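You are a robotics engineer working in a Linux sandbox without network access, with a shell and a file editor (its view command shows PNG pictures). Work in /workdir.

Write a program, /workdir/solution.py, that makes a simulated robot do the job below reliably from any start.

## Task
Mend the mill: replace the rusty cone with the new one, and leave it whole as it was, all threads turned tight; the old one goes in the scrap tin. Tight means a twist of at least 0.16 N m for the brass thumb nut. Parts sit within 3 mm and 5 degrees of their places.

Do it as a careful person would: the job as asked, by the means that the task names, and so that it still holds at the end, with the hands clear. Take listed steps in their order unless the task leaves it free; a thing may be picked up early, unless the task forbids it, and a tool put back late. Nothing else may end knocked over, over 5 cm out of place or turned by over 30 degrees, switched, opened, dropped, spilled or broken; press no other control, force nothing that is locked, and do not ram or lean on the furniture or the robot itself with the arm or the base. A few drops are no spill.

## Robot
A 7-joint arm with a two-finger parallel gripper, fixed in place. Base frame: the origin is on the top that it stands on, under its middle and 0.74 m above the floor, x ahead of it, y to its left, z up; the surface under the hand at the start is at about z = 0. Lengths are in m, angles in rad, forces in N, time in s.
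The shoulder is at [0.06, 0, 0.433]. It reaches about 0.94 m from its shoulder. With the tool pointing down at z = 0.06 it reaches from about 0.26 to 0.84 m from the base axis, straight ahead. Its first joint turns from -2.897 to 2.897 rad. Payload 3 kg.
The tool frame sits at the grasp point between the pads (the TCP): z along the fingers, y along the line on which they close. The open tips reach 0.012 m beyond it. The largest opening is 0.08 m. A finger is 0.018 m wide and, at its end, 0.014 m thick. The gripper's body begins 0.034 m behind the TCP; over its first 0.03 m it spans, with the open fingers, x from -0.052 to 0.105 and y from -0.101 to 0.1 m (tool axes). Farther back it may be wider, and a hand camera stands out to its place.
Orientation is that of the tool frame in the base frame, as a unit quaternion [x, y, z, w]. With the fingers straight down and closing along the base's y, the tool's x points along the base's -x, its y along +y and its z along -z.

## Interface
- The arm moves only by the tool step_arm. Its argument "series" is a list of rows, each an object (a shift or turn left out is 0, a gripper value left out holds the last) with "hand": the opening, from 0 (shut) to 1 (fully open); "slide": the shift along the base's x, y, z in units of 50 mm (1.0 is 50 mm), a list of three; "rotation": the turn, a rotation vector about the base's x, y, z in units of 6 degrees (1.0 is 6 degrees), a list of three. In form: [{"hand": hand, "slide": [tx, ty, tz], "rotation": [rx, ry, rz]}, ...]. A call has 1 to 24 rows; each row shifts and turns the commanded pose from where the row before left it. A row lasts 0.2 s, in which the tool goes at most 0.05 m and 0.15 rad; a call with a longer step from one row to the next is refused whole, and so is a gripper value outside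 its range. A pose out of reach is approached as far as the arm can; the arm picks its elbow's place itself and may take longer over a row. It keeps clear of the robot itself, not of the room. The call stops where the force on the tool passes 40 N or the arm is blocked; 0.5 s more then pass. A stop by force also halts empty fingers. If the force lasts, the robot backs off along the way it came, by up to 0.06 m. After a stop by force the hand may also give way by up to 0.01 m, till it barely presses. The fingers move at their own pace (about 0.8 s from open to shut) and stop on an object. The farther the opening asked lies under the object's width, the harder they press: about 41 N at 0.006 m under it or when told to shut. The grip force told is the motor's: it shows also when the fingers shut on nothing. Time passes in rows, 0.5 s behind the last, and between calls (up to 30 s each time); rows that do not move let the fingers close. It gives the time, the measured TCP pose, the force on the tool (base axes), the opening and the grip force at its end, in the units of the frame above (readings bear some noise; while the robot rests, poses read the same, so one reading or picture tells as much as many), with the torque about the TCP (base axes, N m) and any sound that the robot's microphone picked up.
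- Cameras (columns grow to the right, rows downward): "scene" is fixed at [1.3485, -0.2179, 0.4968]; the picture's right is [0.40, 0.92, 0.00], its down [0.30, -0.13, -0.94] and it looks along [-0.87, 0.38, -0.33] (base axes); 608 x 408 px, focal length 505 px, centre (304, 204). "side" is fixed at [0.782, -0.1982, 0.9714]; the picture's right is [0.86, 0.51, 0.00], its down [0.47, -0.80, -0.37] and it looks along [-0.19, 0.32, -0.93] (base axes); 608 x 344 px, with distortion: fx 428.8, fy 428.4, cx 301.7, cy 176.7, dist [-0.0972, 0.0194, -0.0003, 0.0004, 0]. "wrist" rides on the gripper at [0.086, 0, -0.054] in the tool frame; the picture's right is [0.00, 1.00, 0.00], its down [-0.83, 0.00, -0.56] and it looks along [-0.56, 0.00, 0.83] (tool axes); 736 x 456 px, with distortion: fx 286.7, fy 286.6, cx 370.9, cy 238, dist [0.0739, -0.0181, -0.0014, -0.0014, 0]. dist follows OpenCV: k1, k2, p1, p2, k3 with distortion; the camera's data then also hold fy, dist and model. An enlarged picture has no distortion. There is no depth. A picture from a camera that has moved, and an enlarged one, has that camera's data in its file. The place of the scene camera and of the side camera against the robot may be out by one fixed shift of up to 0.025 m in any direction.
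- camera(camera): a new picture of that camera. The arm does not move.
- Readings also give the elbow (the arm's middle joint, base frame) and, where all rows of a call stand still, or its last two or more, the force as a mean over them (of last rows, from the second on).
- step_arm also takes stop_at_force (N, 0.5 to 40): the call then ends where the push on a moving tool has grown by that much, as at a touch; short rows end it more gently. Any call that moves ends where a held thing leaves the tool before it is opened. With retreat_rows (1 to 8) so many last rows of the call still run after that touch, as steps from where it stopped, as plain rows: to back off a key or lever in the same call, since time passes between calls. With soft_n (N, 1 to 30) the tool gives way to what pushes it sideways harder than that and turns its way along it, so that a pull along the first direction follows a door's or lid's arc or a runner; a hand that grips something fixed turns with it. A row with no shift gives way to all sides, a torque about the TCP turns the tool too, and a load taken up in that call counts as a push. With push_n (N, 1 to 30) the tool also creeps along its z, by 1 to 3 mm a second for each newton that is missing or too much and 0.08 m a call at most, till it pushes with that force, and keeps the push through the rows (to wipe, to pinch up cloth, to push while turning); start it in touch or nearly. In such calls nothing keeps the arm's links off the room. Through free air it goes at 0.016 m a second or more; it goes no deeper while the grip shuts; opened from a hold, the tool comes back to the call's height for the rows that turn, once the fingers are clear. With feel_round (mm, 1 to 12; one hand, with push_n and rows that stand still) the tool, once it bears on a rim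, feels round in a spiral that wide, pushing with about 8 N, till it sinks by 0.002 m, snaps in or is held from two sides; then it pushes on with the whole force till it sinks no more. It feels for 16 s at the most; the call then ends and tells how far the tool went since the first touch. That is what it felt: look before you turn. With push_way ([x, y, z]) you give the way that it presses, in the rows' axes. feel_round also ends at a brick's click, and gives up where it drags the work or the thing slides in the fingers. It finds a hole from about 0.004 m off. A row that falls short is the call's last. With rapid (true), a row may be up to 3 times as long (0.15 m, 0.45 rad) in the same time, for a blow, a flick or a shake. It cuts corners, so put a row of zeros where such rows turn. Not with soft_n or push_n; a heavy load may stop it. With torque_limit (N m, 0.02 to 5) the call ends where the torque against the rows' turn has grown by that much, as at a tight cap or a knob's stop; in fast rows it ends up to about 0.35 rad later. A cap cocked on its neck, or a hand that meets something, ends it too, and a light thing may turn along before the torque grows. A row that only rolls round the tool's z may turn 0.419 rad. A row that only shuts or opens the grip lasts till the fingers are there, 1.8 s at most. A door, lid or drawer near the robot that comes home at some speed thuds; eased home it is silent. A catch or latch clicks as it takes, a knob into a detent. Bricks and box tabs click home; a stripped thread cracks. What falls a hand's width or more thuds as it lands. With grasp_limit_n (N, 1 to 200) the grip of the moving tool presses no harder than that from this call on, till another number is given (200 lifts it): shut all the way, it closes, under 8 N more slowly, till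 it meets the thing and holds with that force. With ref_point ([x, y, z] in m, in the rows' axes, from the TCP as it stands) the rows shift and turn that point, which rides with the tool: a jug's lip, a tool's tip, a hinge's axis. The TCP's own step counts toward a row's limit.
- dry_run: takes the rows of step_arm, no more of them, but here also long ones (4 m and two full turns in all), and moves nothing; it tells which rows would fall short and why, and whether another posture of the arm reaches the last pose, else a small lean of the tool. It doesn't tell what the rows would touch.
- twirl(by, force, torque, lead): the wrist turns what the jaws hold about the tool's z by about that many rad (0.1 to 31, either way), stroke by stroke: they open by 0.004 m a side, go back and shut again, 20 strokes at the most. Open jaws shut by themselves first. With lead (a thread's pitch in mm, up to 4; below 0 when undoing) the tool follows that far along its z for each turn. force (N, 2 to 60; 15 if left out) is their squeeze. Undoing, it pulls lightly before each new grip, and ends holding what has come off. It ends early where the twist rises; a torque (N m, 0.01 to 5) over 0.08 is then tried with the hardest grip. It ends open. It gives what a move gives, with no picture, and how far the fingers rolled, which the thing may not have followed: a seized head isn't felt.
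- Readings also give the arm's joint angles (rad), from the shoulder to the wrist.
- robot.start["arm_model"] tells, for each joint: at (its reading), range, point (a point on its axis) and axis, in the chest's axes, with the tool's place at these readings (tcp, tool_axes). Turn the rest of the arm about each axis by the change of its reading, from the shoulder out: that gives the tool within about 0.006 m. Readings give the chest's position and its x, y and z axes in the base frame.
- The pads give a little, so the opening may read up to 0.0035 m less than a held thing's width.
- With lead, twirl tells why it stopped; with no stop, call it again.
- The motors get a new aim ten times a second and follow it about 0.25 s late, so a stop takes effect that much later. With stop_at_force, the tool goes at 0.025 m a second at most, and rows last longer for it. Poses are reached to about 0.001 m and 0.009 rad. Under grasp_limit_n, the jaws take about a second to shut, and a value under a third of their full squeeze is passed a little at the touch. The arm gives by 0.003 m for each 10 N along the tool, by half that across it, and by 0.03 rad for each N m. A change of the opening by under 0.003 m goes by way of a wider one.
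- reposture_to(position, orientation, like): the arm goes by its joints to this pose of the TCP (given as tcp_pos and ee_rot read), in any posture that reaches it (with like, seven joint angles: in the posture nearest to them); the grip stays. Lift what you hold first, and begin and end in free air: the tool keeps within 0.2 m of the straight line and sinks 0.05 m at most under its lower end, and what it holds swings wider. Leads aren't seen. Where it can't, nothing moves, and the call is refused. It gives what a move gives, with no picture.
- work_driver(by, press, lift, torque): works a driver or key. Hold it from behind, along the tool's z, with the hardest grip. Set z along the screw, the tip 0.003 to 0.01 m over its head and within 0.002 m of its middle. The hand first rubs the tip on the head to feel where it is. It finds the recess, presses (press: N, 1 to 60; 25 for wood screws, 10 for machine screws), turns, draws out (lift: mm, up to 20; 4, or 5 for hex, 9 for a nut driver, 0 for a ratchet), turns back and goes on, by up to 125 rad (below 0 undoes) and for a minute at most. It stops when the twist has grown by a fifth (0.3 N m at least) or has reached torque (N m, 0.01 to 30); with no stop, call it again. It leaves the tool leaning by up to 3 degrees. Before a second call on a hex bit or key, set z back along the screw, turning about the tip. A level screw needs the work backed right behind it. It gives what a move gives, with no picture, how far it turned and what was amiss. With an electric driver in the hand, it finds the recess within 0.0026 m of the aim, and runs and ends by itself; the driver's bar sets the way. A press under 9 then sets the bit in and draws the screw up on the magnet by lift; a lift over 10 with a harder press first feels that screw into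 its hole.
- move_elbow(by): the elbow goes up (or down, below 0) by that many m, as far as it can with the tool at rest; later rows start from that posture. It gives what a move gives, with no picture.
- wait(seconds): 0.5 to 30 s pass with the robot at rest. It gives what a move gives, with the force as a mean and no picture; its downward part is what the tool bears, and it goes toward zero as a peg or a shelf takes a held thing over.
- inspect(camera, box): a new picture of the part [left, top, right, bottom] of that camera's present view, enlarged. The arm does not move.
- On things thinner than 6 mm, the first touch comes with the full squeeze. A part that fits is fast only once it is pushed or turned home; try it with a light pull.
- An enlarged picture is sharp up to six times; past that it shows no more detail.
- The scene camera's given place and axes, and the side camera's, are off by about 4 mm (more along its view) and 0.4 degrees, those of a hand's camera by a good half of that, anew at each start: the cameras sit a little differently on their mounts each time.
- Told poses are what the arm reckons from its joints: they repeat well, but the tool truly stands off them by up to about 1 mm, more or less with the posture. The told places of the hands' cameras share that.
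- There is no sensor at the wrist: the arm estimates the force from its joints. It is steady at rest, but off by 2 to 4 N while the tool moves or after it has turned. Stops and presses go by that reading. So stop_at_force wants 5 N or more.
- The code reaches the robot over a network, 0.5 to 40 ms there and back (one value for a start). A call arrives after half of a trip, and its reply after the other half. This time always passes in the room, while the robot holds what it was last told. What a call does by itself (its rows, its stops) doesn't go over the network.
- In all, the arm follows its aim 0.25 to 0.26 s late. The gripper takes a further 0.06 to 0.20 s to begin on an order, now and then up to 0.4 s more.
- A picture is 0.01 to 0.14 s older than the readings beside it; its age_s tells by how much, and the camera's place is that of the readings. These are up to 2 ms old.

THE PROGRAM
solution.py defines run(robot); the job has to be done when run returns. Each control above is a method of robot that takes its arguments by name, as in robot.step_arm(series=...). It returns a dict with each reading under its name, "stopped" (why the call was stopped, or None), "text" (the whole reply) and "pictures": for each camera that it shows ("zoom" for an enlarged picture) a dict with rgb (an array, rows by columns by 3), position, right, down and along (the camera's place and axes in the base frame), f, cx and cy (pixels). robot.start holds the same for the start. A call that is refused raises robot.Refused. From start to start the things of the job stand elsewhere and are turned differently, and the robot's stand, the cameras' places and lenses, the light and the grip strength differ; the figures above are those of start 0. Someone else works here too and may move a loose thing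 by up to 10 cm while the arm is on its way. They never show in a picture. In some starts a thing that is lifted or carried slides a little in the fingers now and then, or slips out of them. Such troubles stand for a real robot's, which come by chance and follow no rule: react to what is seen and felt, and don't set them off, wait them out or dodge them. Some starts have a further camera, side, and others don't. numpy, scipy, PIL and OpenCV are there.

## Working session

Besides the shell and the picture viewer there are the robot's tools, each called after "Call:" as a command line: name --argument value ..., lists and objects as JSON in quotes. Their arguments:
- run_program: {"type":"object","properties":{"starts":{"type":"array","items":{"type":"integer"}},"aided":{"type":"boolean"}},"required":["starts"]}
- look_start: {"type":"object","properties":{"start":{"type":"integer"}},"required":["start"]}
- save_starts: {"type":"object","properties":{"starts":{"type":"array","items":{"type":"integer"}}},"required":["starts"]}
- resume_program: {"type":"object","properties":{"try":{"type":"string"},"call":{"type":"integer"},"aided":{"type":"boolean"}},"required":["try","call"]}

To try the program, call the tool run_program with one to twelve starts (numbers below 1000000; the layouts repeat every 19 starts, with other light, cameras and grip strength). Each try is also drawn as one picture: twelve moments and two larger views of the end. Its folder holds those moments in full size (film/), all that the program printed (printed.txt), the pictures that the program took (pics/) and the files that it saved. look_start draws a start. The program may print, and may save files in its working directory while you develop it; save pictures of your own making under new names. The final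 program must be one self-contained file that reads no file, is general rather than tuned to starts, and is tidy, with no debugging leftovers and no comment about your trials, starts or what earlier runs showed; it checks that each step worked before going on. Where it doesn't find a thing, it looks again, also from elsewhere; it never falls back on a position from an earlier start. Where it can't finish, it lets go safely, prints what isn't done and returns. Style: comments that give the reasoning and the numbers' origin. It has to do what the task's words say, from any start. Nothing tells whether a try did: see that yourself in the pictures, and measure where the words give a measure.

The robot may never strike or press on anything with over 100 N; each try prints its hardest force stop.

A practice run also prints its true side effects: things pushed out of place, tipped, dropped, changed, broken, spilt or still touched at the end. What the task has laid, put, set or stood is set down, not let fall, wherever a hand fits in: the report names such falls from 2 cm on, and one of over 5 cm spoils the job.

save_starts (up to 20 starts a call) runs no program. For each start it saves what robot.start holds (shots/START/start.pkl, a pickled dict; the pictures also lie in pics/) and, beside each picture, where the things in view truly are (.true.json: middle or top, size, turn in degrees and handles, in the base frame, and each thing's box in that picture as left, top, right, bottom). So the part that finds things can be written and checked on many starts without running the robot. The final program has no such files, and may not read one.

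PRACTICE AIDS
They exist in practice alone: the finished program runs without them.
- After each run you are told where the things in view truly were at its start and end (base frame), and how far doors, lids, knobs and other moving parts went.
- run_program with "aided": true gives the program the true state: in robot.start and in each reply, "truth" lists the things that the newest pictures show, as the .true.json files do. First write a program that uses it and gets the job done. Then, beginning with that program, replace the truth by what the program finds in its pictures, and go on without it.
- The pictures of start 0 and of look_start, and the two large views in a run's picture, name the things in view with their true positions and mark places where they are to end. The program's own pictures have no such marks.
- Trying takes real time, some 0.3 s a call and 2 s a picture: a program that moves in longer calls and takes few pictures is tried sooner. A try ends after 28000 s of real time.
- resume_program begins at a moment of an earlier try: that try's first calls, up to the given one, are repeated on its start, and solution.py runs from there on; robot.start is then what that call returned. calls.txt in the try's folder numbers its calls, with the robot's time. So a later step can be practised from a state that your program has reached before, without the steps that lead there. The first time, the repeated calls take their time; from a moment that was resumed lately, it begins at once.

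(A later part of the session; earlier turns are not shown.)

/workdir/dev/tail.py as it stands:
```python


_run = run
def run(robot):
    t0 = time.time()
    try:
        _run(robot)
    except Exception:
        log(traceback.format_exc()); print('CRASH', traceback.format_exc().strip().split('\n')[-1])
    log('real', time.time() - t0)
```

View /workdir/m.png

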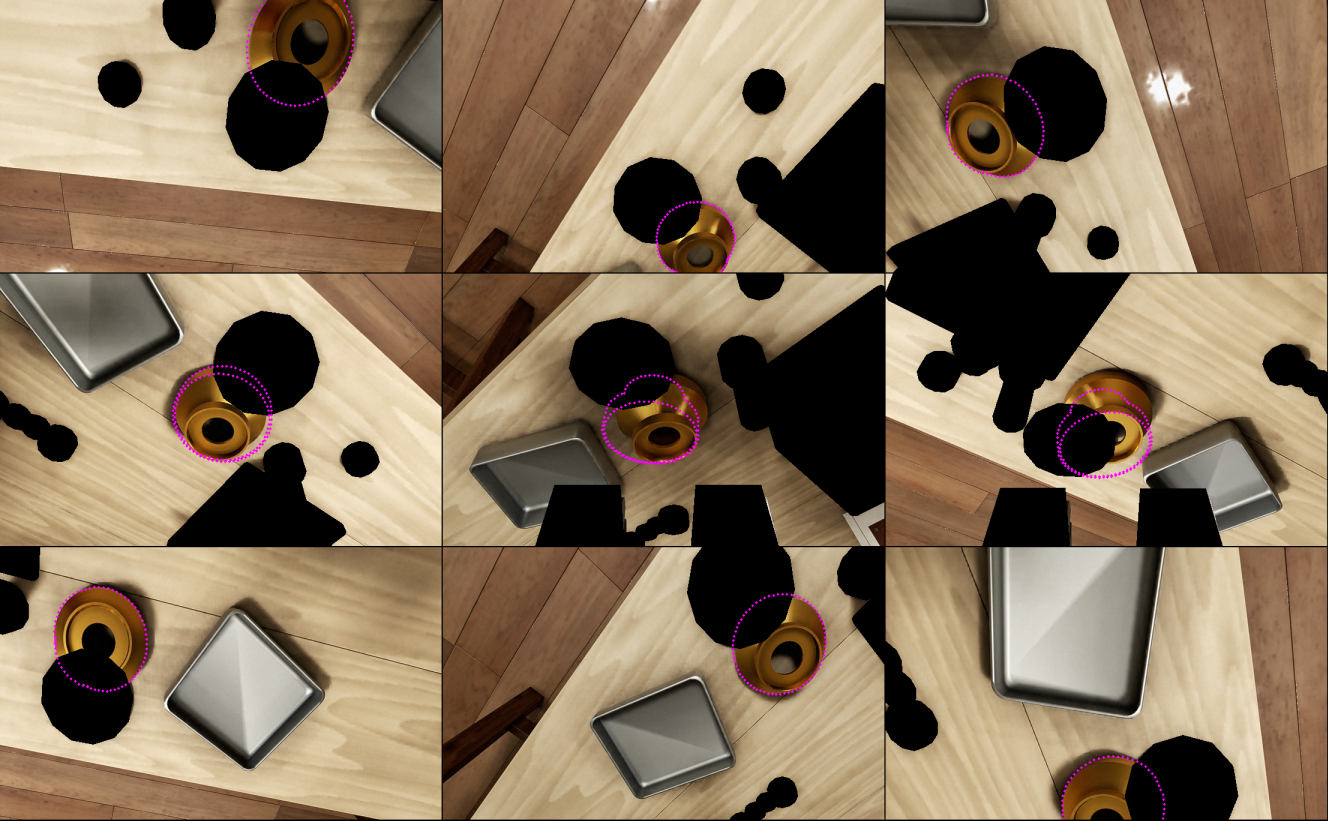

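```bash
cd /workdir && ls && ls src bak dev | head -100 && cat final.sh mk.sh && wc -l src/*.py
```

```text
__pycache__
bak
dev
final.sh
m.png
m2.png
m_scene0.png
m_scene1.png
m_wrist0.png
m_wrist1.png
meas.py
mk.sh
mont.py
ortho.py
pics
runs
shots
show_truth.py
solution.py
src
start0
bak:
final1.py
final2.py
final3.py
final4.py
src1
src10
src11
src2
src3
src4
src5
src6
src7
src8
src9

dev:
base.py
cache.py
dbg.py
e1.py
e10.py
e11.py
e12.py
e13.py
e14.py
e15.py
e16.py
e17.py
e18.py
e19.py
e2.py
e20.py
e21.py
e22.py
e23.py
e24.py
e25.py
e26.py
e27.py
e28.py
e29.py
e3.py
e30.py
e31.py
e4.py
e5.py
e6.py
e7.py
e8.py
e9.py
eres.py
geo.py
mc.py
mkres.py
off.py
p.py
pk.py
plan.py
rec.py
rp.py
sum.py
t4204.py
t_self.py
tail.py
tm.py
tm2.py
tm3.py
v1.py
v2.py
v3.py
v4.py
why.py

src:
a_head.py
b_arm.py
c_picture.py
d_fit.py
e_parts.py
f_eyes.py
g_table.py
h_job.py
#!/bin/bash
cd /workdir; cat src/[a-z]_*.py | grep -vE '^\s*(st|log|tr)\(|# dev$' > solution.py
python /tmp/lint.py; python -c "import ast;ast.parse(open('/workdir/solution.py').read())"; wc -l solution.py; awk 'length>120{n++} END{print n+0, "long lines"}' solution.py
#!/bin/bash
cd /workdir; cat src/[a-z]_*.py dev/dbg.py dev/rec.py "$@" dev/tail.py > solution.py; python -m pyflakes solution.py 2>/dev/null | head; python -c "import ast;ast.parse(open('/workdir/solution.py').read())"
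    77 src/a_head.py
   211 src/b_arm.py
    67 src/c_picture.py
   248 src/d_fit.py
   189 src/e_parts.py
   113 src/f_eyes.py
   137 src/g_table.py
   814 src/h_job.py
  1856 total
```

```bash
cd /workdir && ./final.sh && cmp solution.py bak/final4.py; cat src/a_head.py src/b_arm.py src/c_picture.py
```

```text
unused top ['run']
unused methods []
unread attrs set()
unused local posed {'eye'}
UNDEFINED top angle
UNDEFINED top x
UNDEFINED top y
UNDEFINED top z
1839 solution.py
0 long lines
"""Mend the poppy mill: swap its rusty cone for the new one and screw the mill tight again.

On the mill's spindle sit, from below, the cone, the hopper, the lid, the crank and the thumb nut. The program
  1. finds the mill, the scrap tin and the new cone with the wrist camera, and maps the bare table round them,
  2. unscrews the nut, and stands the nut, the crank, the lid and the hopper on the table,
  3. stands the rusty cone in the tin,
  4. puts on the new cone, the hopper, the lid and the crank, turned as it was, and feels that they are seated,
  5. runs the nut down and tightens it.
A loose part is looked at just before it is taken. One that has been moved or has slipped out of the fingers is
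searched for, and is stood up again if it has fallen over.

Lengths are in m, angles in rad and forces in N, in the base frame; the table top is z = 0. A part's `foot` is the
point where its axis meets its underside. The hand's `yaw` is the way its camera looks, and its `lean` is its tilt
about the line on which the fingers close.
"""

from contextlib import suppress
from itertools import product
from typing import NamedTuple

import cv2
import numpy as np
from scipy import ndimage
from scipy.optimize import least_squares
from scipy.spatial.transform import Rotation

UP = np.array([0.0, 0.0, 1.0])
deg = np.radians


class Trouble(Exception):
    """A step could not be done; the text says which."""


class Blocked(Trouble):
    """A move did not arrive."""


class Dropped(Trouble):
    """The held part has left the fingers."""


def say(*words):
    print(*words, flush=True)


def wrap(angle, period=2 * np.pi):
    """The same angle, within half a period of 0."""
    return (angle + period / 2) % period - period / 2


def heading(angle):
    """The level unit vector in that direction."""
    return np.array([np.cos(angle), np.sin(angle), 0.0])


def yaw_of(axes):
    return np.arctan2(axes[1, 0], axes[0, 0])


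def at(xy, z):
    """The point over or under `xy` at the height z."""
    return np.array([xy[0], xy[1], z], float)


def turn(vector):
    """The matrix of a rotation vector; `turn_of` is its inverse."""
    return cv2.Rodrigues(np.asarray(vector, float))[0]


def turn_of(matrix):
    return Rotation.from_matrix(matrix).as_rotvec()


def hand_axes(yaw, lean=0.0):
    """Tool axes: fingers down, the camera looking along `yaw`; a lean above 0 raises the camera's side."""
    return turn([0, 0, yaw]) @ turn([0, lean, 0]) @ np.diag([-1.0, 1.0, -1.0])


# ---------------------------------------------------------------------------------------------
# The arm
# ---------------------------------------------------------------------------------------------

HARDEST = 200       # the grasp limit that leaves the fingers their full squeeze of some 41 N


class Kinematics:
    """The arm's own model, used to judge reach and to keep the elbow up."""

    def __init__(self, start):
        model = start["arm_model"]
        origin, axes = np.array(start["chest position"]), np.array(start["chest axes"]).T
        self.zero = np.array(model["at"])
        self.low, self.high = np.array(model["range"]).T
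        self.points = origin + np.array(model["point"]) @ axes.T
        self.axes = np.array(model["axis"]) @ axes.T
        self.axes /= np.linalg.norm(self.axes, axis=1)[:, None]
        self.tcp = origin + axes @ model["tcp"]
        self.tool = axes @ np.array(model["tool_axes"]).T
        self.shoulder = self.points[0]

    def bearing(self, p):
        """The direction of a point from the first joint's axis."""
        return np.arctan2(p[1] - self.shoulder[1], p[0] - self.shoulder[0])

    def forward(self, q):
        """TCP, tool axes, and each joint's point and axis at the joint angles q."""
        R, t, points, axes = np.eye(3), np.zeros(3), [], []
        for point, axis, angle in zip(self.points, self.axes, q - self.zero):
            points.append(R @ point + t)
            axes.append(R @ axis)
            step = turn(axis * angle)
            t = t + R @ (point - step @ point)
            R = R @ step
        return R @ self.tcp + t, R @ self.tool, np.array(points), np.array(axes)

    def posture(self, p, yaw, lean=0.0):
        """Elbow-up joint angles for a pose, or None. `yaw` counts whole turns: the last joint follows it."""
        goal, bearing = hand_axes(yaw, lean), self.bearing(p)
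        roll = bearing - yaw
        # Damped Newton steps, from the posture in which the arm points down at a place 0.5 m ahead.
        q = np.array([bearing, 0.3, 0.0, 2.1, -lean * np.sin(roll), 0.7 + 0.7 * lean * np.cos(roll), roll])
        stiff = np.array([1.0, 1.0, 0.15, 1.0, 0.7, 1.0, 1.0])      # the third joint swings the elbow out
        for _ in range(40):
            tcp, axes, points, joints = self.forward(q)
            error = np.r_[p - tcp, 0.3 * cv2.Rodrigues(goal @ axes.T)[0].ravel()]
            if np.abs(error).max() < 3e-4:
                return q if self.margin(q) > 0.1 else None
            J = np.vstack([np.cross(joints, tcp - points).T, 0.3 * joints.T]) * stiff
            step = stiff * (J.T @ np.linalg.solve(J @ J.T + 2e-4 * np.eye(6), error))
            q = q + step * min(1.0, 0.4 / np.abs(step).max())
        return None

    def forearm(self, q):
        """Middles and radii of balls along the forearm and round the housing that stands out along the sixth axis."""
        _, _, points, axes = self.forward(q)
        housing = points[4] + 0.07 * axes[5] - np.outer([0, 0.1], axes[4])
        return np.vstack([np.linspace(points[4], points[3], 5), housing]), np.array([0.07] * 5 + [0.066, 0.05])

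    def margin(self, q):
        """Least distance of a joint from its stop; an almost straight elbow (0.5 rad) counts as one."""
        return min((q - self.low).min(), (self.high - q).min(), q[3] - 0.5)


class Arm:
    """Moves to absolute poses. The robot takes shifts of its commanded pose, so that is tracked here."""

    def __init__(self, robot):
        self.robot, self.kin = robot, Kinematics(robot.start)
        self.holding, self.least_gap = None, 0.0
        self.read(robot.start)
        self.sync()

    def read(self, reply):
        self.reply = reply
        self.p = np.array(reply["tcp_pos"])
        self.R = Rotation.from_quat(reply["ee_rot"]).as_matrix()
        self.q = np.array(reply["joint angles"])
        self.gap = reply["finger_gap"]
        return reply

    def sync(self):
        """Take the measured pose for the commanded one, as the robot does after a stop."""
        self.aim, self.aim_R = self.p.copy(), self.R
        guess = self.q[0] + self.q[2] * np.cos(self.q[1]) - self.q[6]
        self.yaw = guess + wrap(np.arctan2(-self.R[0, 1], self.R[1, 1]) - guess)
        self.lean = np.arctan2(self.R[2, 0], -self.R[2, 2])

    def send(self, poses, **options):
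        """Run through the poses (place, axes), a row each. True if the last one was reached."""
        rows = []
        for p, R in poses:      # a row's units are 50 mm and 6 degrees, and a call takes 24 rows
            rows.append({"slide": ((p - self.aim) / 0.05).tolist(),
                         "rotation": (turn_of(R @ self.aim_R.T) / deg(6)).tolist()})
            self.aim, self.aim_R = p, R
        stopped = False
        for first in range(0, len(rows), 24):
            reply = self.read(self.robot.step_arm(series=rows[first:first + 24], **options))
            stopped = bool(reply["stopped"]) or "out of reach" in reply["text"]
            if stopped:
                break
        # Poses are reached to about 1 mm and 0.009 rad; four times that is a miss.
        off = np.linalg.norm(self.p - self.aim) > 0.004 or np.linalg.norm(turn_of(self.R @ self.aim_R.T)) > 0.04
        if stopped or off:
            self.sync()
        self.check_hold()
        return not (stopped or off)

    def take(self, part):
        """The fingers hold the part now, and have lost it once they close to less than `least_gap`.

        A part may slide to a thinner place and still be held: a cone's square reads 13 mm, the edge of the hopper's
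        rim 1 mm. The bare spindle, which the fingers can shut on when a part has slid out, reads 7 mm.
        """
        self.holding, self.least_gap = part, 0.01 if self.gap > 0.01 else 0.0005

    def check_hold(self):
        if self.holding and (self.gap < self.least_gap or "left the tool" in (self.reply["stopped"] or "")):
            part, self.holding = self.holding, None
            raise Dropped("the %s slipped out of the fingers" % part.name)

    def line(self, p, yaw=None, lean=None, speed=0.15, eased=True, **options):
        """One straight move; eased moves start and end gently. True if it arrived."""
        p = np.array(p, float)
        start, end = np.r_[self.aim, self.yaw, self.lean], np.r_[p, self.yaw, self.lean]
        end[3:] = [old if new is None else new for old, new in zip(end[3:], (yaw, lean))]
        way, askew = end - start, turn_of(self.aim_R @ hand_axes(*start[3:]).T)     # a stop can leave the hand askew
        # A row lasts 0.2 s and may turn 0.15 rad; an eased move peaks at pi / 2 of its mean pace.
        angle = np.linalg.norm(way[3:]) + np.linalg.norm(askew)
        rows = max(np.linalg.norm(way[:3]) / min(0.2 * speed, 0.03), angle / 0.085, 1)
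        share = np.linspace(0, 1, int(np.ceil(rows)) + 1)[1:]
        if eased:
            share = (1 - np.cos(np.pi * share)) / 2
        steps = start + share[:, None] * way
        self.yaw, self.lean = end[3:]
        poses = [(step[:3], turn((1 - done) * askew) @ hand_axes(*step[3:])) for done, step in zip(share, steps)]
        return self.send(poses, **options)

    def move(self, p, yaw=None, lean=None, speed=0.15):
        """A straight move through free air, which has to arrive."""
        yaw, lean = self.yaw if yaw is None else yaw, self.lean if lean is None else lean
        for _ in range(3):
            if self.line(p, yaw, lean, speed):
                return
            if any(words in (self.reply["stopped"] or "") for words in ("force", "on something")):
                raise Blocked("the arm met something on its way")
            if self.p[2] > 0.24:        # a new posture may sink the tool by 0.05 m, and the mill is 0.19 m tall
                self.raise_elbow(0.0)
        raise Blocked("the arm cannot reach %s" % np.round(p, 3))

    def raise_elbow(self, slack=0.5):
        """The elbow wanders as the hand travels. Bring it back up once a joint is `slack` off its proper angle."""
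        q = self.kin.posture(self.aim, self.yaw, self.lean)
        if q is None or np.abs(q - self.q).max() <= slack:
            return
        yaw, lean, aim = self.yaw, self.lean, self.aim
        orientation = Rotation.from_matrix(hand_axes(yaw, lean)).as_quat()
        try:
            self.read(self.robot.reposture_to(position=aim.tolist(), orientation=orientation.tolist(), like=q.tolist()))
        except self.robot.Refused:
            return
        self.sync()
        self.check_hold()
        self.line(aim, yaw, lean)

    def settle(self, p, tolerance=0.0005):
        """Friction leaves the TCP up to 1 mm off its aim; nudge it till it is near enough."""
        p = np.array(p, float)
        for _ in range(4):
            error = p - self.p
            if np.linalg.norm(error[:2]) < tolerance and abs(error[2]) < 0.0008:
                break
            self.aim = p - 0.6 * error
            self.send([(p, self.aim_R)])

    def touch(self, z, force=5.0, speed=0.005):
        """Down to z or to a touch; True at a touch. At 5 mm/s the 0.25 s lag of a stop costs about 1 mm.

        The force is estimated with an error of 2 to 4 N, which can stop the hand in free air.
        So a touch counts only once it repeats at the same height.
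        """
        last = np.inf
        for _ in range(5):
            if self.line(at(self.aim, z), speed=speed, eased=False, stop_at_force=force):
                return False
            if self.p[2] > last - 0.0006:
                break
            last, speed = self.p[2], min(speed, 0.008)
        return True

    def feel_round(self, push):
        """Press straight down with `push` N and let the robot feel for the hole within 4 mm."""
        self.read(self.robot.step_arm(series=[{}] * 3, push_n=push, push_way=[0, 0, -1], feel_round=4))
        self.sync()
        self.check_hold()

    def roll(self, angle, rise=0.0, pace=0.4, **options):
        """Turn the upright hand about its own axis, in rows of `pace` rad (0.419 are allowed)."""
        share = np.linspace(0, 1, int(np.ceil(abs(angle) / pace)) + 1)[1:]
        poses = [(self.aim + UP * rise * s, turn(UP * angle * s) @ self.aim_R) for s in share]
        self.yaw += angle
        return self.send(poses, **options)

    def fingers(self, gap, squeeze=HARDEST):
        """Open or shut the fingers towards that gap; gives the gap at which they stopped."""
        self.holding = None
        self.read(self.robot.step_arm(series=[{"hand": float(np.clip(gap / 0.08, 0, 1))}], grasp_limit_n=squeeze))
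        return self.gap


# ---------------------------------------------------------------------------------------------
# Pictures
# ---------------------------------------------------------------------------------------------

class Picture:
    """A picture with its camera's data."""

    def __init__(self, data):
        self.rgb = np.asarray(data["rgb"])[:, :, :3].astype(np.float32)
        self.position = np.array(data["position"], float)
        self.axes = np.array([data["right"], data["down"], data["along"]], float).T
        self.focal = np.array([data["f"], data.get("fy", data["f"])], float)
        self.centre = np.array([data["cx"], data["cy"]], float)
        self.dist = np.array(data.get("dist", np.zeros(5)), float)
        self.size = np.array(self.rgb.shape[1::-1])
        self.told, self.blurs = (self.position, self.axes), {0: self.rgb}

    def correct(self, error):
        """Put the camera off its told pose by a shift and a turn in its own axes."""
        position, axes = self.told
        self.position, self.axes = position + axes @ error[:3], axes @ turn(error[3:])
        return self

    def blurred(self, width):
        if width not in self.blurs:
            self.blurs[width] = cv2.GaussianBlur(self.rgb, (0, 0), width)
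        return self.blurs[width]

    def pixel(self, points):
        """Where points of the room show; far outside the picture for those the lens can't see."""
        local = (np.asarray(points, float) - self.position) @ self.axes
        depth = np.maximum(local[..., 2], 1e-6)
        x, y = np.clip(local[..., 0] / depth, -9, 9), np.clip(local[..., 1] / depth, -9, 9)
        k1, k2, p1, p2, k3 = self.dist
        r2 = x * x + y * y
        k = 1 + r2 * (k1 + r2 * (k2 + r2 * k3))
        bent = np.stack([x * k + 2 * p1 * x * y + p2 * (r2 + 2 * x * x),
                         y * k + 2 * p2 * x * y + p1 * (r2 + 2 * y * y)], -1)
        # The picture's corners lie near r2 = 2.3; far beyond them the lens model folds back.
        return np.where((r2 < 2.5)[..., None], bent * self.focal + self.centre, -1e4)

    def sample(self, points, blur=0):
        """Colours at points of the room (rows x columns x 3); NaN where the picture doesn't show them."""
        pixel = self.pixel(points).astype(np.float32)
        return cv2.remap(self.blurred(blur), pixel[..., 0], pixel[..., 1], cv2.INTER_LINEAR, borderValue=(np.nan,) * 3)

    def blank(self, points):
        """Forget the part of the picture that the convex body spanned by `points` hides."""
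        pixel = self.pixel(points)
        pixel = pixel[pixel[:, 0] > -1e4]
        if len(pixel) > 2:
            cv2.fillConvexPoly(self.rgb, cv2.convexHull(np.round(pixel).astype(np.int32)), (np.nan,) * 3)
        self.blurs = {0: self.rgb}


def ring(centre, radius, count=24):
    """Points of a level circle."""
    angle = np.arange(count) * 2 * np.pi / count
    return np.asarray(centre) + radius * np.stack([np.cos(angle), np.sin(angle), 0 * angle], -1)


def grid(centre, reach, step, z=0.0):
    """Level square of points round `centre`; the first index runs along x."""
    line = np.arange(-round(reach / step), round(reach / step) + 1) * step
    return np.stack(np.broadcast_arrays(centre[0] + line[:, None], centre[1] + line, z), -1)
```

```bash
cd /workdir && cat src/d_fit.py src/e_parts.py
```

```text
# ---------------------------------------------------------------------------------------------
# Fitting a part's edges to a picture
# ---------------------------------------------------------------------------------------------

# What tells an edge's inside from its outside, as weights of red, green and blue. ANY takes each change.
BLUE, BRASS, STEEL, DARK, ANY = (-0.7, 0, 0.7), (0.7, 0, -0.7), (-0.9, 0, 0.4), (-0.58,) * 3, (0, 0, 0)


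class Edges:
    """Points along edges of a part, in its own frame (origin under its middle, z along its axis)."""

    def __init__(self, points, outward, cue, side):
        self.points, self.outward, self.cue, self.side = points, outward, cue, side

    @classmethod
    def circle(cls, z, radius, cue, side=0, count=48):
        """`side` 1 is an edge that shows where the wall faces the camera, -1 where it faces away."""
        outward = ring(np.zeros(3), 1.0, count)
        return cls(outward * radius + UP * z, outward, np.tile(cue, (count, 1)), np.full(count, side))

    @classmethod
    def line(cls, start, end, cue, side=0, count=10):
        """The part's inside lies to the left of the way from start to end."""
        outward = np.cross(np.subtract(end, start), UP)
        outward = np.tile(outward / np.linalg.norm(outward), (count, 1))
        return cls(np.linspace(start, end, count), outward, np.tile(cue, (count, 1)), np.full(count, side))

    def fields(self):
        return self.points, self.outward, self.cue, self.side

    def __add__(self, other):
        return Edges(*map(np.concatenate, zip(self.fields(), other.fields())))

    def __getitem__(self, chosen):
        return Edges(*(field[chosen] for field in self.fields()))

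    def posed(self, shift, axes, eye):
        """The same edges, turned about the upright and shifted. Unlike a Shape's, they are alike for every `eye`."""
        return Edges(shift + self.points @ axes.T, self.outward @ axes.T, self.cue, self.side)

    def seen(self, picture, foot, axes):
        """Those that show in the picture with the part at that pose, and their outward normals in it."""
        points, outward = foot + self.points @ axes.T, self.outward @ axes.T
        pixel = picture.pixel(points)
        along = picture.pixel(points + 1e-4 * np.cross(axes[:, 2], outward)) - pixel
        normal = along[:, ::-1] * [1, -1] / (np.linalg.norm(along, axis=1)[:, None] + 1e-9)
        normal *= np.sign(np.sum(normal * (picture.pixel(points + 1e-4 * outward) - pixel), 1))[:, None]
        shown = np.isfinite(picture.sample(points[None])[0, :, 0])
        shown &= self.side * np.sum(outward * (picture.position - points), 1) >= 0
        return self[shown], normal[shown]


class Shape:
    """A part as convex bodies (cue, points), whose outline is known however it lies.

    tilts: the ways in which it comes to rest, in degrees.  rights: from up to this tilt it falls upright.
    top, underside: the circles (cue, height, radius) that mark these faces.
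    """

    def __init__(self, tilts, rights, bodies, top=(), underside=()):
        self.tilts, self.rights, self.bodies = tilts, deg(rights), bodies
        self.marks = {1: top, -1: underside}
        self.points = np.vstack([points for _, points in bodies])
        self.middle = self.points.mean(0)
        self.round = np.linalg.norm(self.middle[:2]) < 0.001

    def resting(self, axes):
        """The shift that lays it, so turned, on the ground with its middle over the origin."""
        return -at(axes @ self.middle, (self.points @ axes[2]).min())

    def posed(self, shift, axes, eye):
        """Its outline and its marks as seen from `eye`, a point every 4 mm."""
        view = np.linalg.svd((shift - eye)[None])[2]        # the line of sight and two directions across it

        def flat(points):
            local = (points - eye) @ view.T
            return (local[:, 1:] / np.abs(local[:, :1])).astype(np.float32)

        bodies = [shift + points @ axes.T for _, points in self.bodies]
        outlines = [body[cv2.convexHull(flat(body), returnPoints=False)[:, 0]] for body in bodies]
        loops = [(cue, loop, [flat(other) for other in outlines if other is not loop])
                 for (cue, _), loop in zip(self.bodies, outlines)]
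        facing = axes[:, 2] @ (eye - shift) / np.linalg.norm(eye - shift)
        for cue, z, radius in self.marks[np.sign(facing)] if abs(facing) > 0.35 else ():    # not seen edge on
            loops.append((cue, shift + ring(UP * z, radius) @ axes.T, []))
        found = []
        for cue, loop, others in loops:
            sides = np.roll(loop, -1, 0) - loop
            ends = np.cumsum(np.r_[0, np.linalg.norm(np.cross(sides, view[0]), axis=1)])
            lengths = np.linspace(0, ends[-1], max(int(ends[-1] / 0.004), 12), endpoint=False) + 1e-6
            side = np.searchsorted(ends, lengths) - 1
            points = loop[side] + sides[side] * ((lengths - ends[side]) / np.diff(ends)[side])[:, None]
            normals = np.cross(sides[side], points - eye)
            normals /= np.linalg.norm(normals, axis=1)[:, None]
            normals *= np.sign(np.sum(normals * (points - loop.mean(0)), 1))[:, None]
            # A body's outline is the part's only where no other of its bodies lies just outside.
            for point, normal, spot in zip(points, normals, flat(points + 0.001 * normals)):
                if all(cv2.pointPolygonTest(other, spot.tolist(), False) < 0 for other in others):
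                    found.append((point, normal, cue))
        points, outward, cues = np.array(found).transpose(1, 0, 2)
        outward = outward * [1, 1, 0] / np.linalg.norm(outward[:, :2], axis=1)[:, None]
        return Edges(points, outward, cues, np.zeros(len(points)))


def contrast(rgb, pixel, normal, cue):
    """Change of colour across an edge at these pixels, in grey levels over 3 px."""
    def colour(where):
        where = where.astype(np.float32)
        return cv2.remap(rgb, where[..., 0], where[..., 1], cv2.INTER_LINEAR, borderValue=(np.nan,) * 3)
    step = np.nan_to_num(colour(pixel - 1.5 * normal) - colour(pixel + 1.5 * normal))
    return np.where(cue.any(-1), np.sum(step * cue, -1), np.linalg.norm(step, axis=-1))


def trace(picture, points, normal, cue, reach):
    """The pixel of the strongest edge within `reach` px across each point, and whether it is a real one."""
    offsets = np.arange(-reach, reach + 0.1, 0.5)
    pixel = picture.pixel(points)
    profile = contrast(picture.blurred(1.0), pixel + offsets[:, None, None] * normal, normal, cue)
    best = np.clip(profile.argmax(0), 1, len(offsets) - 2)
    before, peak, after = (profile[best + shift, np.arange(len(points))] for shift in (-1, 0, 1))
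    real = (peak > 7) & (peak >= before) & (peak >= after)      # grain stays under 7 grey levels
    between = 0.25 * (after - before) / np.maximum(2 * peak - before - after, 1e-6)
    return pixel + (offsets[best] + np.clip(between, -0.5, 0.5))[:, None] * normal, real


def fit(picture, edges, pose, spans):
    """Fit pose(x) = (foot, axes) to the picture: x is searched over +-spans, then refined.

    Gives x and the share of the edge points that lie on an edge of the picture.
    """
    x = np.zeros(len(spans))
    shown, normal = edges.seen(picture, *pose(x))
    if len(normal) < 12:
        return x, 0.0

    def pixel(x):
        foot, axes = pose(x)
        return picture.pixel(foot + shown.points @ axes.T)

    # Over a few millimetres each pixel moves in step with x, so one slope serves the whole search.
    # Its steps move the edges by 3 px, the width over which `contrast` responds.
    slope = np.array([(pixel(move) - pixel(-move)) / 2e-4 for move in 1e-4 * np.eye(len(x))])
    steps = 3 / (np.percentile(np.abs(np.sum(slope * normal, 2)), 90, axis=1) + 1e-9)
    counts = np.minimum(np.round(spans / steps), 40).astype(int)
    trials = (np.indices(2 * counts + 1).reshape(len(x), -1).T - counts) * spans / np.maximum(counts, 1)
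    start, scores = pixel(x), []
    for batch in np.array_split(trials, len(trials) // 4000 + 1):
        across = contrast(picture.blurred(1.6), start + np.tensordot(batch, slope, 1), normal, shown.cue)
        scores.append(np.clip(across, -10, 25).mean(1))     # capped, so that many fair edges beat a few glints
    x = trials[np.concatenate(scores).argmax()]

    for reach in (5, 3, 2.5):       # px: each round looks for the edges nearer to the last fit
        foot, axes = pose(x)
        shown, normal = edges.seen(picture, foot, axes)
        if len(normal) < 12:
            return x, 0.0
        found, real = trace(picture, foot + shown.points @ axes.T, normal, shown.cue, reach)

        def misses(x):
            return np.where(real, np.sum((pixel(x) - found) * normal, 1), 0)

        x = least_squares(lambda y: np.r_[misses(y), 0.1 * (y - x) / steps], x, loss="cauchy", x_scale=steps).x
    return x, np.mean(real & (np.abs(misses(x)) < 2))


def refine(pictures, shape, foot, axes):
    """Fit a shape's whole pose to several pictures. Gives the share of its outline found, its foot and its axes."""
    middle, spread = shape.middle, np.array([0.003] * 3 + [0.1] * 3)        # the coarse search is about that far out
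    for reach in (10, 8, 5, 3, 3):
        found, centre = [], foot + axes @ middle
        for picture in pictures:
            outline = shape.posed(foot - centre, axes, picture.position - centre)
            shown, normal = outline.seen(picture, centre, np.eye(3))
            if len(normal) > 8:
                pixel, real = trace(picture, centre + shown.points, normal, shown.cue, reach)
                found.append((picture, shown.points, normal, pixel, real))
        if len(found) < 2:
            return 0.0, foot, axes
        real = np.concatenate([view[-1] for view in found])

        def misses(x):
            place, turned = centre + x[:3], turn(x[3:])
            return real * np.concatenate([np.sum((picture.pixel(place + points @ turned.T) - pixel) * normal, 1)
                                          for picture, points, normal, pixel, _ in found])

        x = least_squares(lambda y: np.r_[misses(y), y / spread], np.zeros(6),
                          loss="cauchy", f_scale=reach / 3, x_scale=spread).x
        axes = turn(x[3:]) @ axes
        foot = centre + x[:3] - axes @ middle
    return np.mean(real & (np.abs(misses(x)) < 2)), foot, axes


def sightings(pictures, model, poses, centre, reach, step, cap, least=0.4, count=2):
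    """The best separate places (foot, axes) within `reach` of `centre` for a model in one of the poses (shift, axes).

    The score is the mean contrast of its edges, in all pictures that show most of them, as a share of `cap`.
    """
    places, border = grid(centre, reach, step, centre[2]), int(0.11 / step)     # no model reaches farther out
    size = len(places)
    total, views = np.zeros((2, len(poses), size, size), np.float32)
    for picture in pictures:
        layers, toward = {}, (picture.position - places).astype(np.float32)
        for index, pose in enumerate(poses):
            edges, score, number = model.posed(*pose, picture.position - centre), 0, 0
            for point, outward, cue, side in zip(*edges.fields()):
                # Seen from straight above at an edge's own height, moving the part only shifts that edge.
                height = round(point[2] / step) * step
                if height not in layers:
                    layer = grid(centre, (size // 2 + border) * step, step, centre[2] + height)
                    layers[height] = picture.sample(layer, 0.7)
                (i, j), (k, m) = np.round(point[:2] / step + [-outward[:2], outward[:2]]).astype(int) + border
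                change = layers[height][i:i + size, j:j + size] - layers[height][k:k + size, m:m + size]
                change = change @ cue.astype(np.float32) if cue.any() else np.linalg.norm(change, axis=-1)
                shown = np.isfinite(change)
                if side:
                    shown &= side * (toward @ outward.astype(np.float32)) > 0
                score, number = score + np.where(shown, np.clip(change / cap, -0.5, 1), 0), number + shown
            enough = number >= 0.6 * np.sum(1 - np.abs(edges.side) / 2)
            total[index] += np.where(enough, score / np.maximum(number, 1), 0)
            views[index] += enough
    scores = total / (views + 0.1)
    best, which = scores.max(0), scores.argmax(0)
    peaks = np.argwhere((best == ndimage.maximum_filter(best, 9)) & (best > least))
    tops = sorted(map(tuple, peaks), key=lambda top: -best[top])
    return [(places[top] + poses[which[top]][0], poses[which[top]][1]) for top in tops[:count]]


def upright(turns):
    """Poses of a standing part, 10 degrees apart, of which `turns` look alike (0: all)."""
    return [(np.zeros(3), turn(UP * yaw)) for yaw in np.arange(36 // (turns or 36)) * deg(10)]


def locate(pictures, shape, centre, reach, sink):
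    """The poses (share found, foot, axes) that a part which may lean or lie has near `centre`, the likeliest first.

    None of them reaches more than `sink` below the centre's height.
    """
    found = []
    for tilt in shape.tilts:
        turned = [axes @ turn(deg(tilt)) for _, axes in upright(0 if shape.round and tilt[1] in (0, 180) else 1)]
        poses = [(shape.resting(axes), axes) for axes in turned]
        for pose in sightings(pictures, shape, poses, centre, reach, step=0.003, cap=30, least=0.25):
            found.append(refine(pictures, shape, *pose))
    # Seen from above, a part looks much the same either way up; but the wrong way up it sinks into the ground.
    found = [pose for pose in found if pose[1][2] + (shape.points @ pose[2][2]).min() > centre[2] - sink]
    return sorted(found, key=lambda pose: -pose[0])


# ---------------------------------------------------------------------------------------------
# The mill's parts. Their sizes and heights are measured on this make of mill, and hold wherever it stands.
# ---------------------------------------------------------------------------------------------

TIPS = 0.0125           # how far the finger tips reach past the TCP
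CORNER = 0.0155         # and how far below it the corner of a leaning finger may be
SPINDLE_TOP = 0.185
NUT_REST = 0.182        # the foot of the loose nut, where it rests on the thread's start
BOX_TOP = 0.078         # the board that tops the mill's wooden box
TIN_FLOOR = 0.004
PITCH = 0.00125         # the spindle's thread is an M8


def wall(radius, low, high, cue, count=48):
    """A cylinder's outline: the near half of its lower edge and the far half of its upper edge."""
    return Edges.circle(low, radius, cue, 1, count) + Edges.circle(high, radius, cue, -1, count)


def frame(half_x, half_y, z, cue, side=0, share=0.7, count=6):
    """The middle `share` of each of a level rectangle's sides."""
    corners = np.array([[1, -1, 1], [1, 1, 1], [-1, 1, 1], [-1, -1, 1]]) * [half_x, half_y, z]
    sides = [Edges.line(a + (b - a) * (1 - share) / 2, b - (b - a) * (1 - share) / 2, cue, side, count)
             for a, b in zip(corners, np.roll(corners, -1, 0))]
    return sum(sides[1:], sides[0])


def bar(start, end, half, low, high, cue):
    """The outline of a flat bar along x."""
    sides = [Edges.line((a, y, z), (b, y, z), cue, side, 12)
             for a, b, y in ((start, end, -half), (end, start, half)) for z, side in ((low, 1), (high, -1))]
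    return sum(sides[1:], sides[0])


# The edges by which a standing part is recognised and placed exactly.
NUT_TOP = Edges.circle(0.0153, 0.01455, BRASS, -1) + Edges.circle(0.016, 0.00415, DARK, 0, 24)
NUT_EDGES = NUT_TOP + Edges.circle(0.006, 0.01455, BRASS, 1)
CRANK_ARM = bar(0.021, 0.05, 0.0065, 0.0005, 0.0045, DARK)
CRANK_HUB = wall(0.015, 0.001, 0.0148, DARK)
LID_EDGES = wall(0.046, 0.007, 0.008, BLUE, 72)
HOPPER_EDGES = (wall(0.044, 0.032, 0.047, BRASS, 72) + Edges.circle(0.047, 0.0423, ANY, 1, 72)
                + Edges.circle(0.034, 0.0423, ANY, -1, 72) + Edges.circle(0.007, 0.015, ANY, -1, 24))
CONE_BORE = Edges.circle(0.09, 0.0042, DARK, 0, 32)
TIN_OUTLINE = frame(0.063, 0.053, 0.004, BLUE, 1) + frame(0.064, 0.054, 0.029, BLUE, -1)
TIN_EDGES = frame(0.064, 0.054, 0.029, STEEL, count=8)
BODY_EDGES = frame(0.075, 0.075, 0.012, ANY, count=10) + frame(0.059, 0.059, BOX_TOP, ANY, count=10)


def drum(cue, *profile, x=0.0):
    """A convex body of revolution through the points (height, radius)."""
    return cue, np.vstack([ring((x, 0, height), radius) for height, radius in profile])


def tipped(*angles):
    """Rotation vectors, in degrees, that tip a part about its y."""
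    return [(0, angle, 0) for angle in angles]


# The shapes by which a fallen part is found. It stands, leans on something, or lies on its side or its back.
# The odd tilts follow from the profiles: the hopper lies on its flange and its bowl at 66 degrees, a cone at 97.
NUT_SHAPE = Shape(tipped(0, 25, 90, 180), 35,
                  [drum(BRASS, (0, 0.0072), (0.006, 0.0072)), drum(BRASS, (0.006, 0.0146), (0.016, 0.0146))],
                  top=[(DARK, 0.016, 0.0042)], underside=[(DARK, 0, 0.0042), (ANY, 0, 0.0072)])
CRANK_SHAPE = Shape(tipped(0, -20, 20, 165) + [(angle, 0, 0) for angle in (-90, 90)], 35,
                    [drum(DARK, (0, 0.015), (0.016, 0.015)),
                     (DARK, np.array(list(product((0, 0.08), (-0.0065, 0.0065), (0, 0.005))))),
                     drum(ANY, (0.008, 0.012), (0.03, 0.012), (0.038, 0.006), x=0.072)])
LID_SHAPE = Shape(tipped(0, 15, 33, 165, 180), 82,
                  [drum(BLUE, (0, 0.0385), (0.006, 0.0385)), drum(BLUE, (0.006, 0.0457), (0.0085, 0.0457)),
                   drum(BLUE, (0.0085, 0.015), (0.023, 0.015))],
                  top=[(DARK, 0.023, 0.0105), (ANY, 0.023, 0.015)],
                  underside=[(DARK, 0.006, 0.0105), (ANY, 0, 0.0355), (ANY, 0, 0.0385)])
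HOPPER_SHAPE = Shape(tipped(0, 11, 28, 47, 66, 180), 25,
                     [drum(BRASS, (0, 0.03), (0.01, 0.03)), drum(BRASS, (0.012, 0.02), (0.032, 0.044), (0.047, 0.044))],
                     top=[(ANY, 0.047, 0.0423)])
CONE_SHAPE = Shape(tipped(0, 20, 75, 97), 20,
                   [drum(ANY, (0, 0.0177), (0.003, 0.0177), (0.027, 0.0092)),
                    drum(ANY, (0.027, 0.0092), (0.074, 0.0092)), drum(ANY, (0.074, 0.0075), (0.09, 0.0075))],
                   top=[(DARK, 0.09, 0.0042)], underside=[(DARK, 0, 0.0042)])


class Solid(NamedTuple):
    """An upright box with the given half sizes, widened all round by `radius`; without them it is a cylinder."""
    x: float
    y: float
    radius: float
    top: float
    half: tuple = (0.0, 0.0)
    yaw: float = 0.0

    def beside(self, points):
        """The level distance of the points from it; below 0 inside."""
        off = np.abs((points[..., :2] - self[:2]) @ turn(UP * self.yaw)[:2, :2]) - self.half
        return np.linalg.norm(np.maximum(off, 0), axis=-1) + np.minimum(off.max(-1), 0) - self.radius

    def hull(self, bottom):
        """Points round it, 3 mm off, from that height up."""
        corners = product((-self.half[0], self.half[0]), (-self.half[1], self.half[1]), (bottom, self.top))
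        centres = [at(self, 0) + turn(UP * self.yaw) @ corner for corner in set(corners)]
        return np.vstack([ring(centre, self.radius + 0.003, 12) for centre in centres])


TIN_WALLS = ([Solid(x, 0, 0.003, 0.03, (0, 0.053)) for x in (-0.063, 0.063)]
             + [Solid(0, y, 0.003, 0.03, (0.063, 0)) for y in (-0.053, 0.053)])


class Grip(NamedTuple):
    """A way to hold a part."""
    point: np.ndarray       # the TCP, from the foot of the standing part, in axes that turn with the hand
    width: float            # the opening that is read on it
    opening: float          # of the fingers as they come down round it
    lean: float = 0.0       # of the hand against the part's axis
    slack: float = np.pi    # how far that lean may differ


class Part:
    """A thing of the job, and where it is now.

    solids: those that contain it, in its own frame; the one that is gripped comes first.
    turns: how many of its yaws look alike (0: round).  seat: the height of its foot in the mill.
    """

    def __init__(self, name, solids, edges, shape=None, grip=None, turns=0, seat=0.0):
        self.name, self.solids, self.edges, self.shape = name, [Solid(*solid) for solid in solids], edges, shape
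        self.grip, self.turns, self.seat, self.height = grip, turns, seat, self.solids[0].top
        self.depth = grip and self.height - grip.point[2] + TIPS    # how far it can slide in the fingers
        self.foot, self.yaw = None, 0.0                             # no foot: it is in the hand, or lost
        self.twist = 0.0                                            # its turn against the hand when last taken

    def spare_grip(self, tilt, twist):
        """The grip for standing it up from that tilt, where it is turned by `twist` against the hand."""
        if self.shape is CONE_SHAPE:        # nearer its weight
            return self.grip._replace(point=UP * 0.062)
        if self.shape is CRANK_SHAPE and abs(np.sin(twist)) > 0.6:      # its arm is in a finger's way at the hub
            return Grip(0.072 * heading(twist) + UP * 0.024, 0.0235, 0.04)
        if self.shape is LID_SHAPE and abs(tilt) > np.pi / 2:       # the ring on its underside just fits the open hand
            return Grip(UP * -0.0085, 0.076, 0.08, np.pi, deg(62))
        if self.shape is HOPPER_SHAPE and abs(tilt) > deg(135):     # upside down, it offers its flange
            return Grip(UP * 0.003, 0.059, 0.074, np.pi, deg(60))
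        if self.shape is HOPPER_SHAPE and abs(tilt) > deg(55):      # off the spindle, the hand may lean either way
            return self.grip._replace(lean=0.0, slack=deg(67))
        return self.grip

    def placed(self, solids=None):
        """Its solids in the room."""
        tops = [(self.foot + turn(UP * self.yaw) @ at(solid, solid.top), solid) for solid in solids or self.solids]
        return [solid._replace(x=x, y=y, top=top, yaw=self.yaw) for (x, y, top), solid in tops]

    def hulls(self):
        return [solid.hull(self.foot[2]) for solid in self.placed()]


class Hold:
    """How a part sits in the hand: with the hand at `lean` it stands, turned by `twist` against the hand."""

    def __init__(self, part, lean, grip=None, twist=0.0):
        self.part, self.lean, self.twist = part, lean, twist
        self.grip, self.width, self.opening = (grip or part.grip)[:3]
        self.hangs = self.grip[2] + part.depth      # below the TCP, at the most
        self.rights = True                          # it stands once it is let go

    def tcp(self, foot, yaw):
        return foot + turn(UP * yaw) @ self.grip

    def foot(self, tcp, yaw):
        return tcp - turn(UP * yaw) @ self.grip


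def make_parts():
    """The mill's five parts from the top down, then the new cone, the tin and the mill's body."""
    # Each grip keeps the finger tips 1.5 mm or more off what lies below.
    # The hopper is wider than the hand opens. Its rim is pinched, with a lean that keeps the palm off the spindle.
    # A cone is held by its round shaft, as deep as the palm allows over the spindle.
    cone = [(0, 0, 0.01, 0.09), (0, 0, 0.018, 0.027)], CONE_BORE, CONE_SHAPE, Grip(UP * 0.075, 0.018, 0.034)
    crank = [(0, 0, 0.015, 0.016), (0.026, 0, 0.011, 0.005), (0.046, 0, 0.011, 0.005), (0.072, 0, 0.013, 0.04)]
    body = [(0, 0, 0.002, 0.012, (0.075, 0.075)), (0, 0, 0.002, BOX_TOP + 0.002, (0.059, 0.059)),
            (0, 0, 0.005, SPINDLE_TOP)]
    knob = Grip(UP * 0.014, 0.029, 0.045)       # the nut and the crank's hub are alike in size
    return (Part("nut", [(0, 0, 0.015, 0.016)], NUT_EDGES, NUT_SHAPE, knob, seat=0.174),
            Part("crank", crank, CRANK_HUB + CRANK_ARM, CRANK_SHAPE, knob, turns=1, seat=0.157),
            Part("lid", [(0, 0, 0.015, 0.023), (0, 0, 0.046, 0.009)], LID_EDGES, LID_SHAPE,
                 Grip(UP * 0.023, 0.029, 0.048, slack=deg(16)), seat=0.134),
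            Part("hopper", [(0, 0, 0.044, 0.047)], HOPPER_EDGES, HOPPER_SHAPE,
                 Grip(np.array([0.0018, -0.0425, 0.0475]), 0.004, 0.016, deg(45), deg(21)), seat=0.093),
            Part("rusty cone", *cone, seat=0.083),
            Part("new cone", *cone, seat=0.083),
            Part("tin", [(0, 0, 0.004, 0.03, (0.063, 0.053))], TIN_EDGES, turns=2),
            Part("mill", body, BODY_EDGES, turns=4))
```

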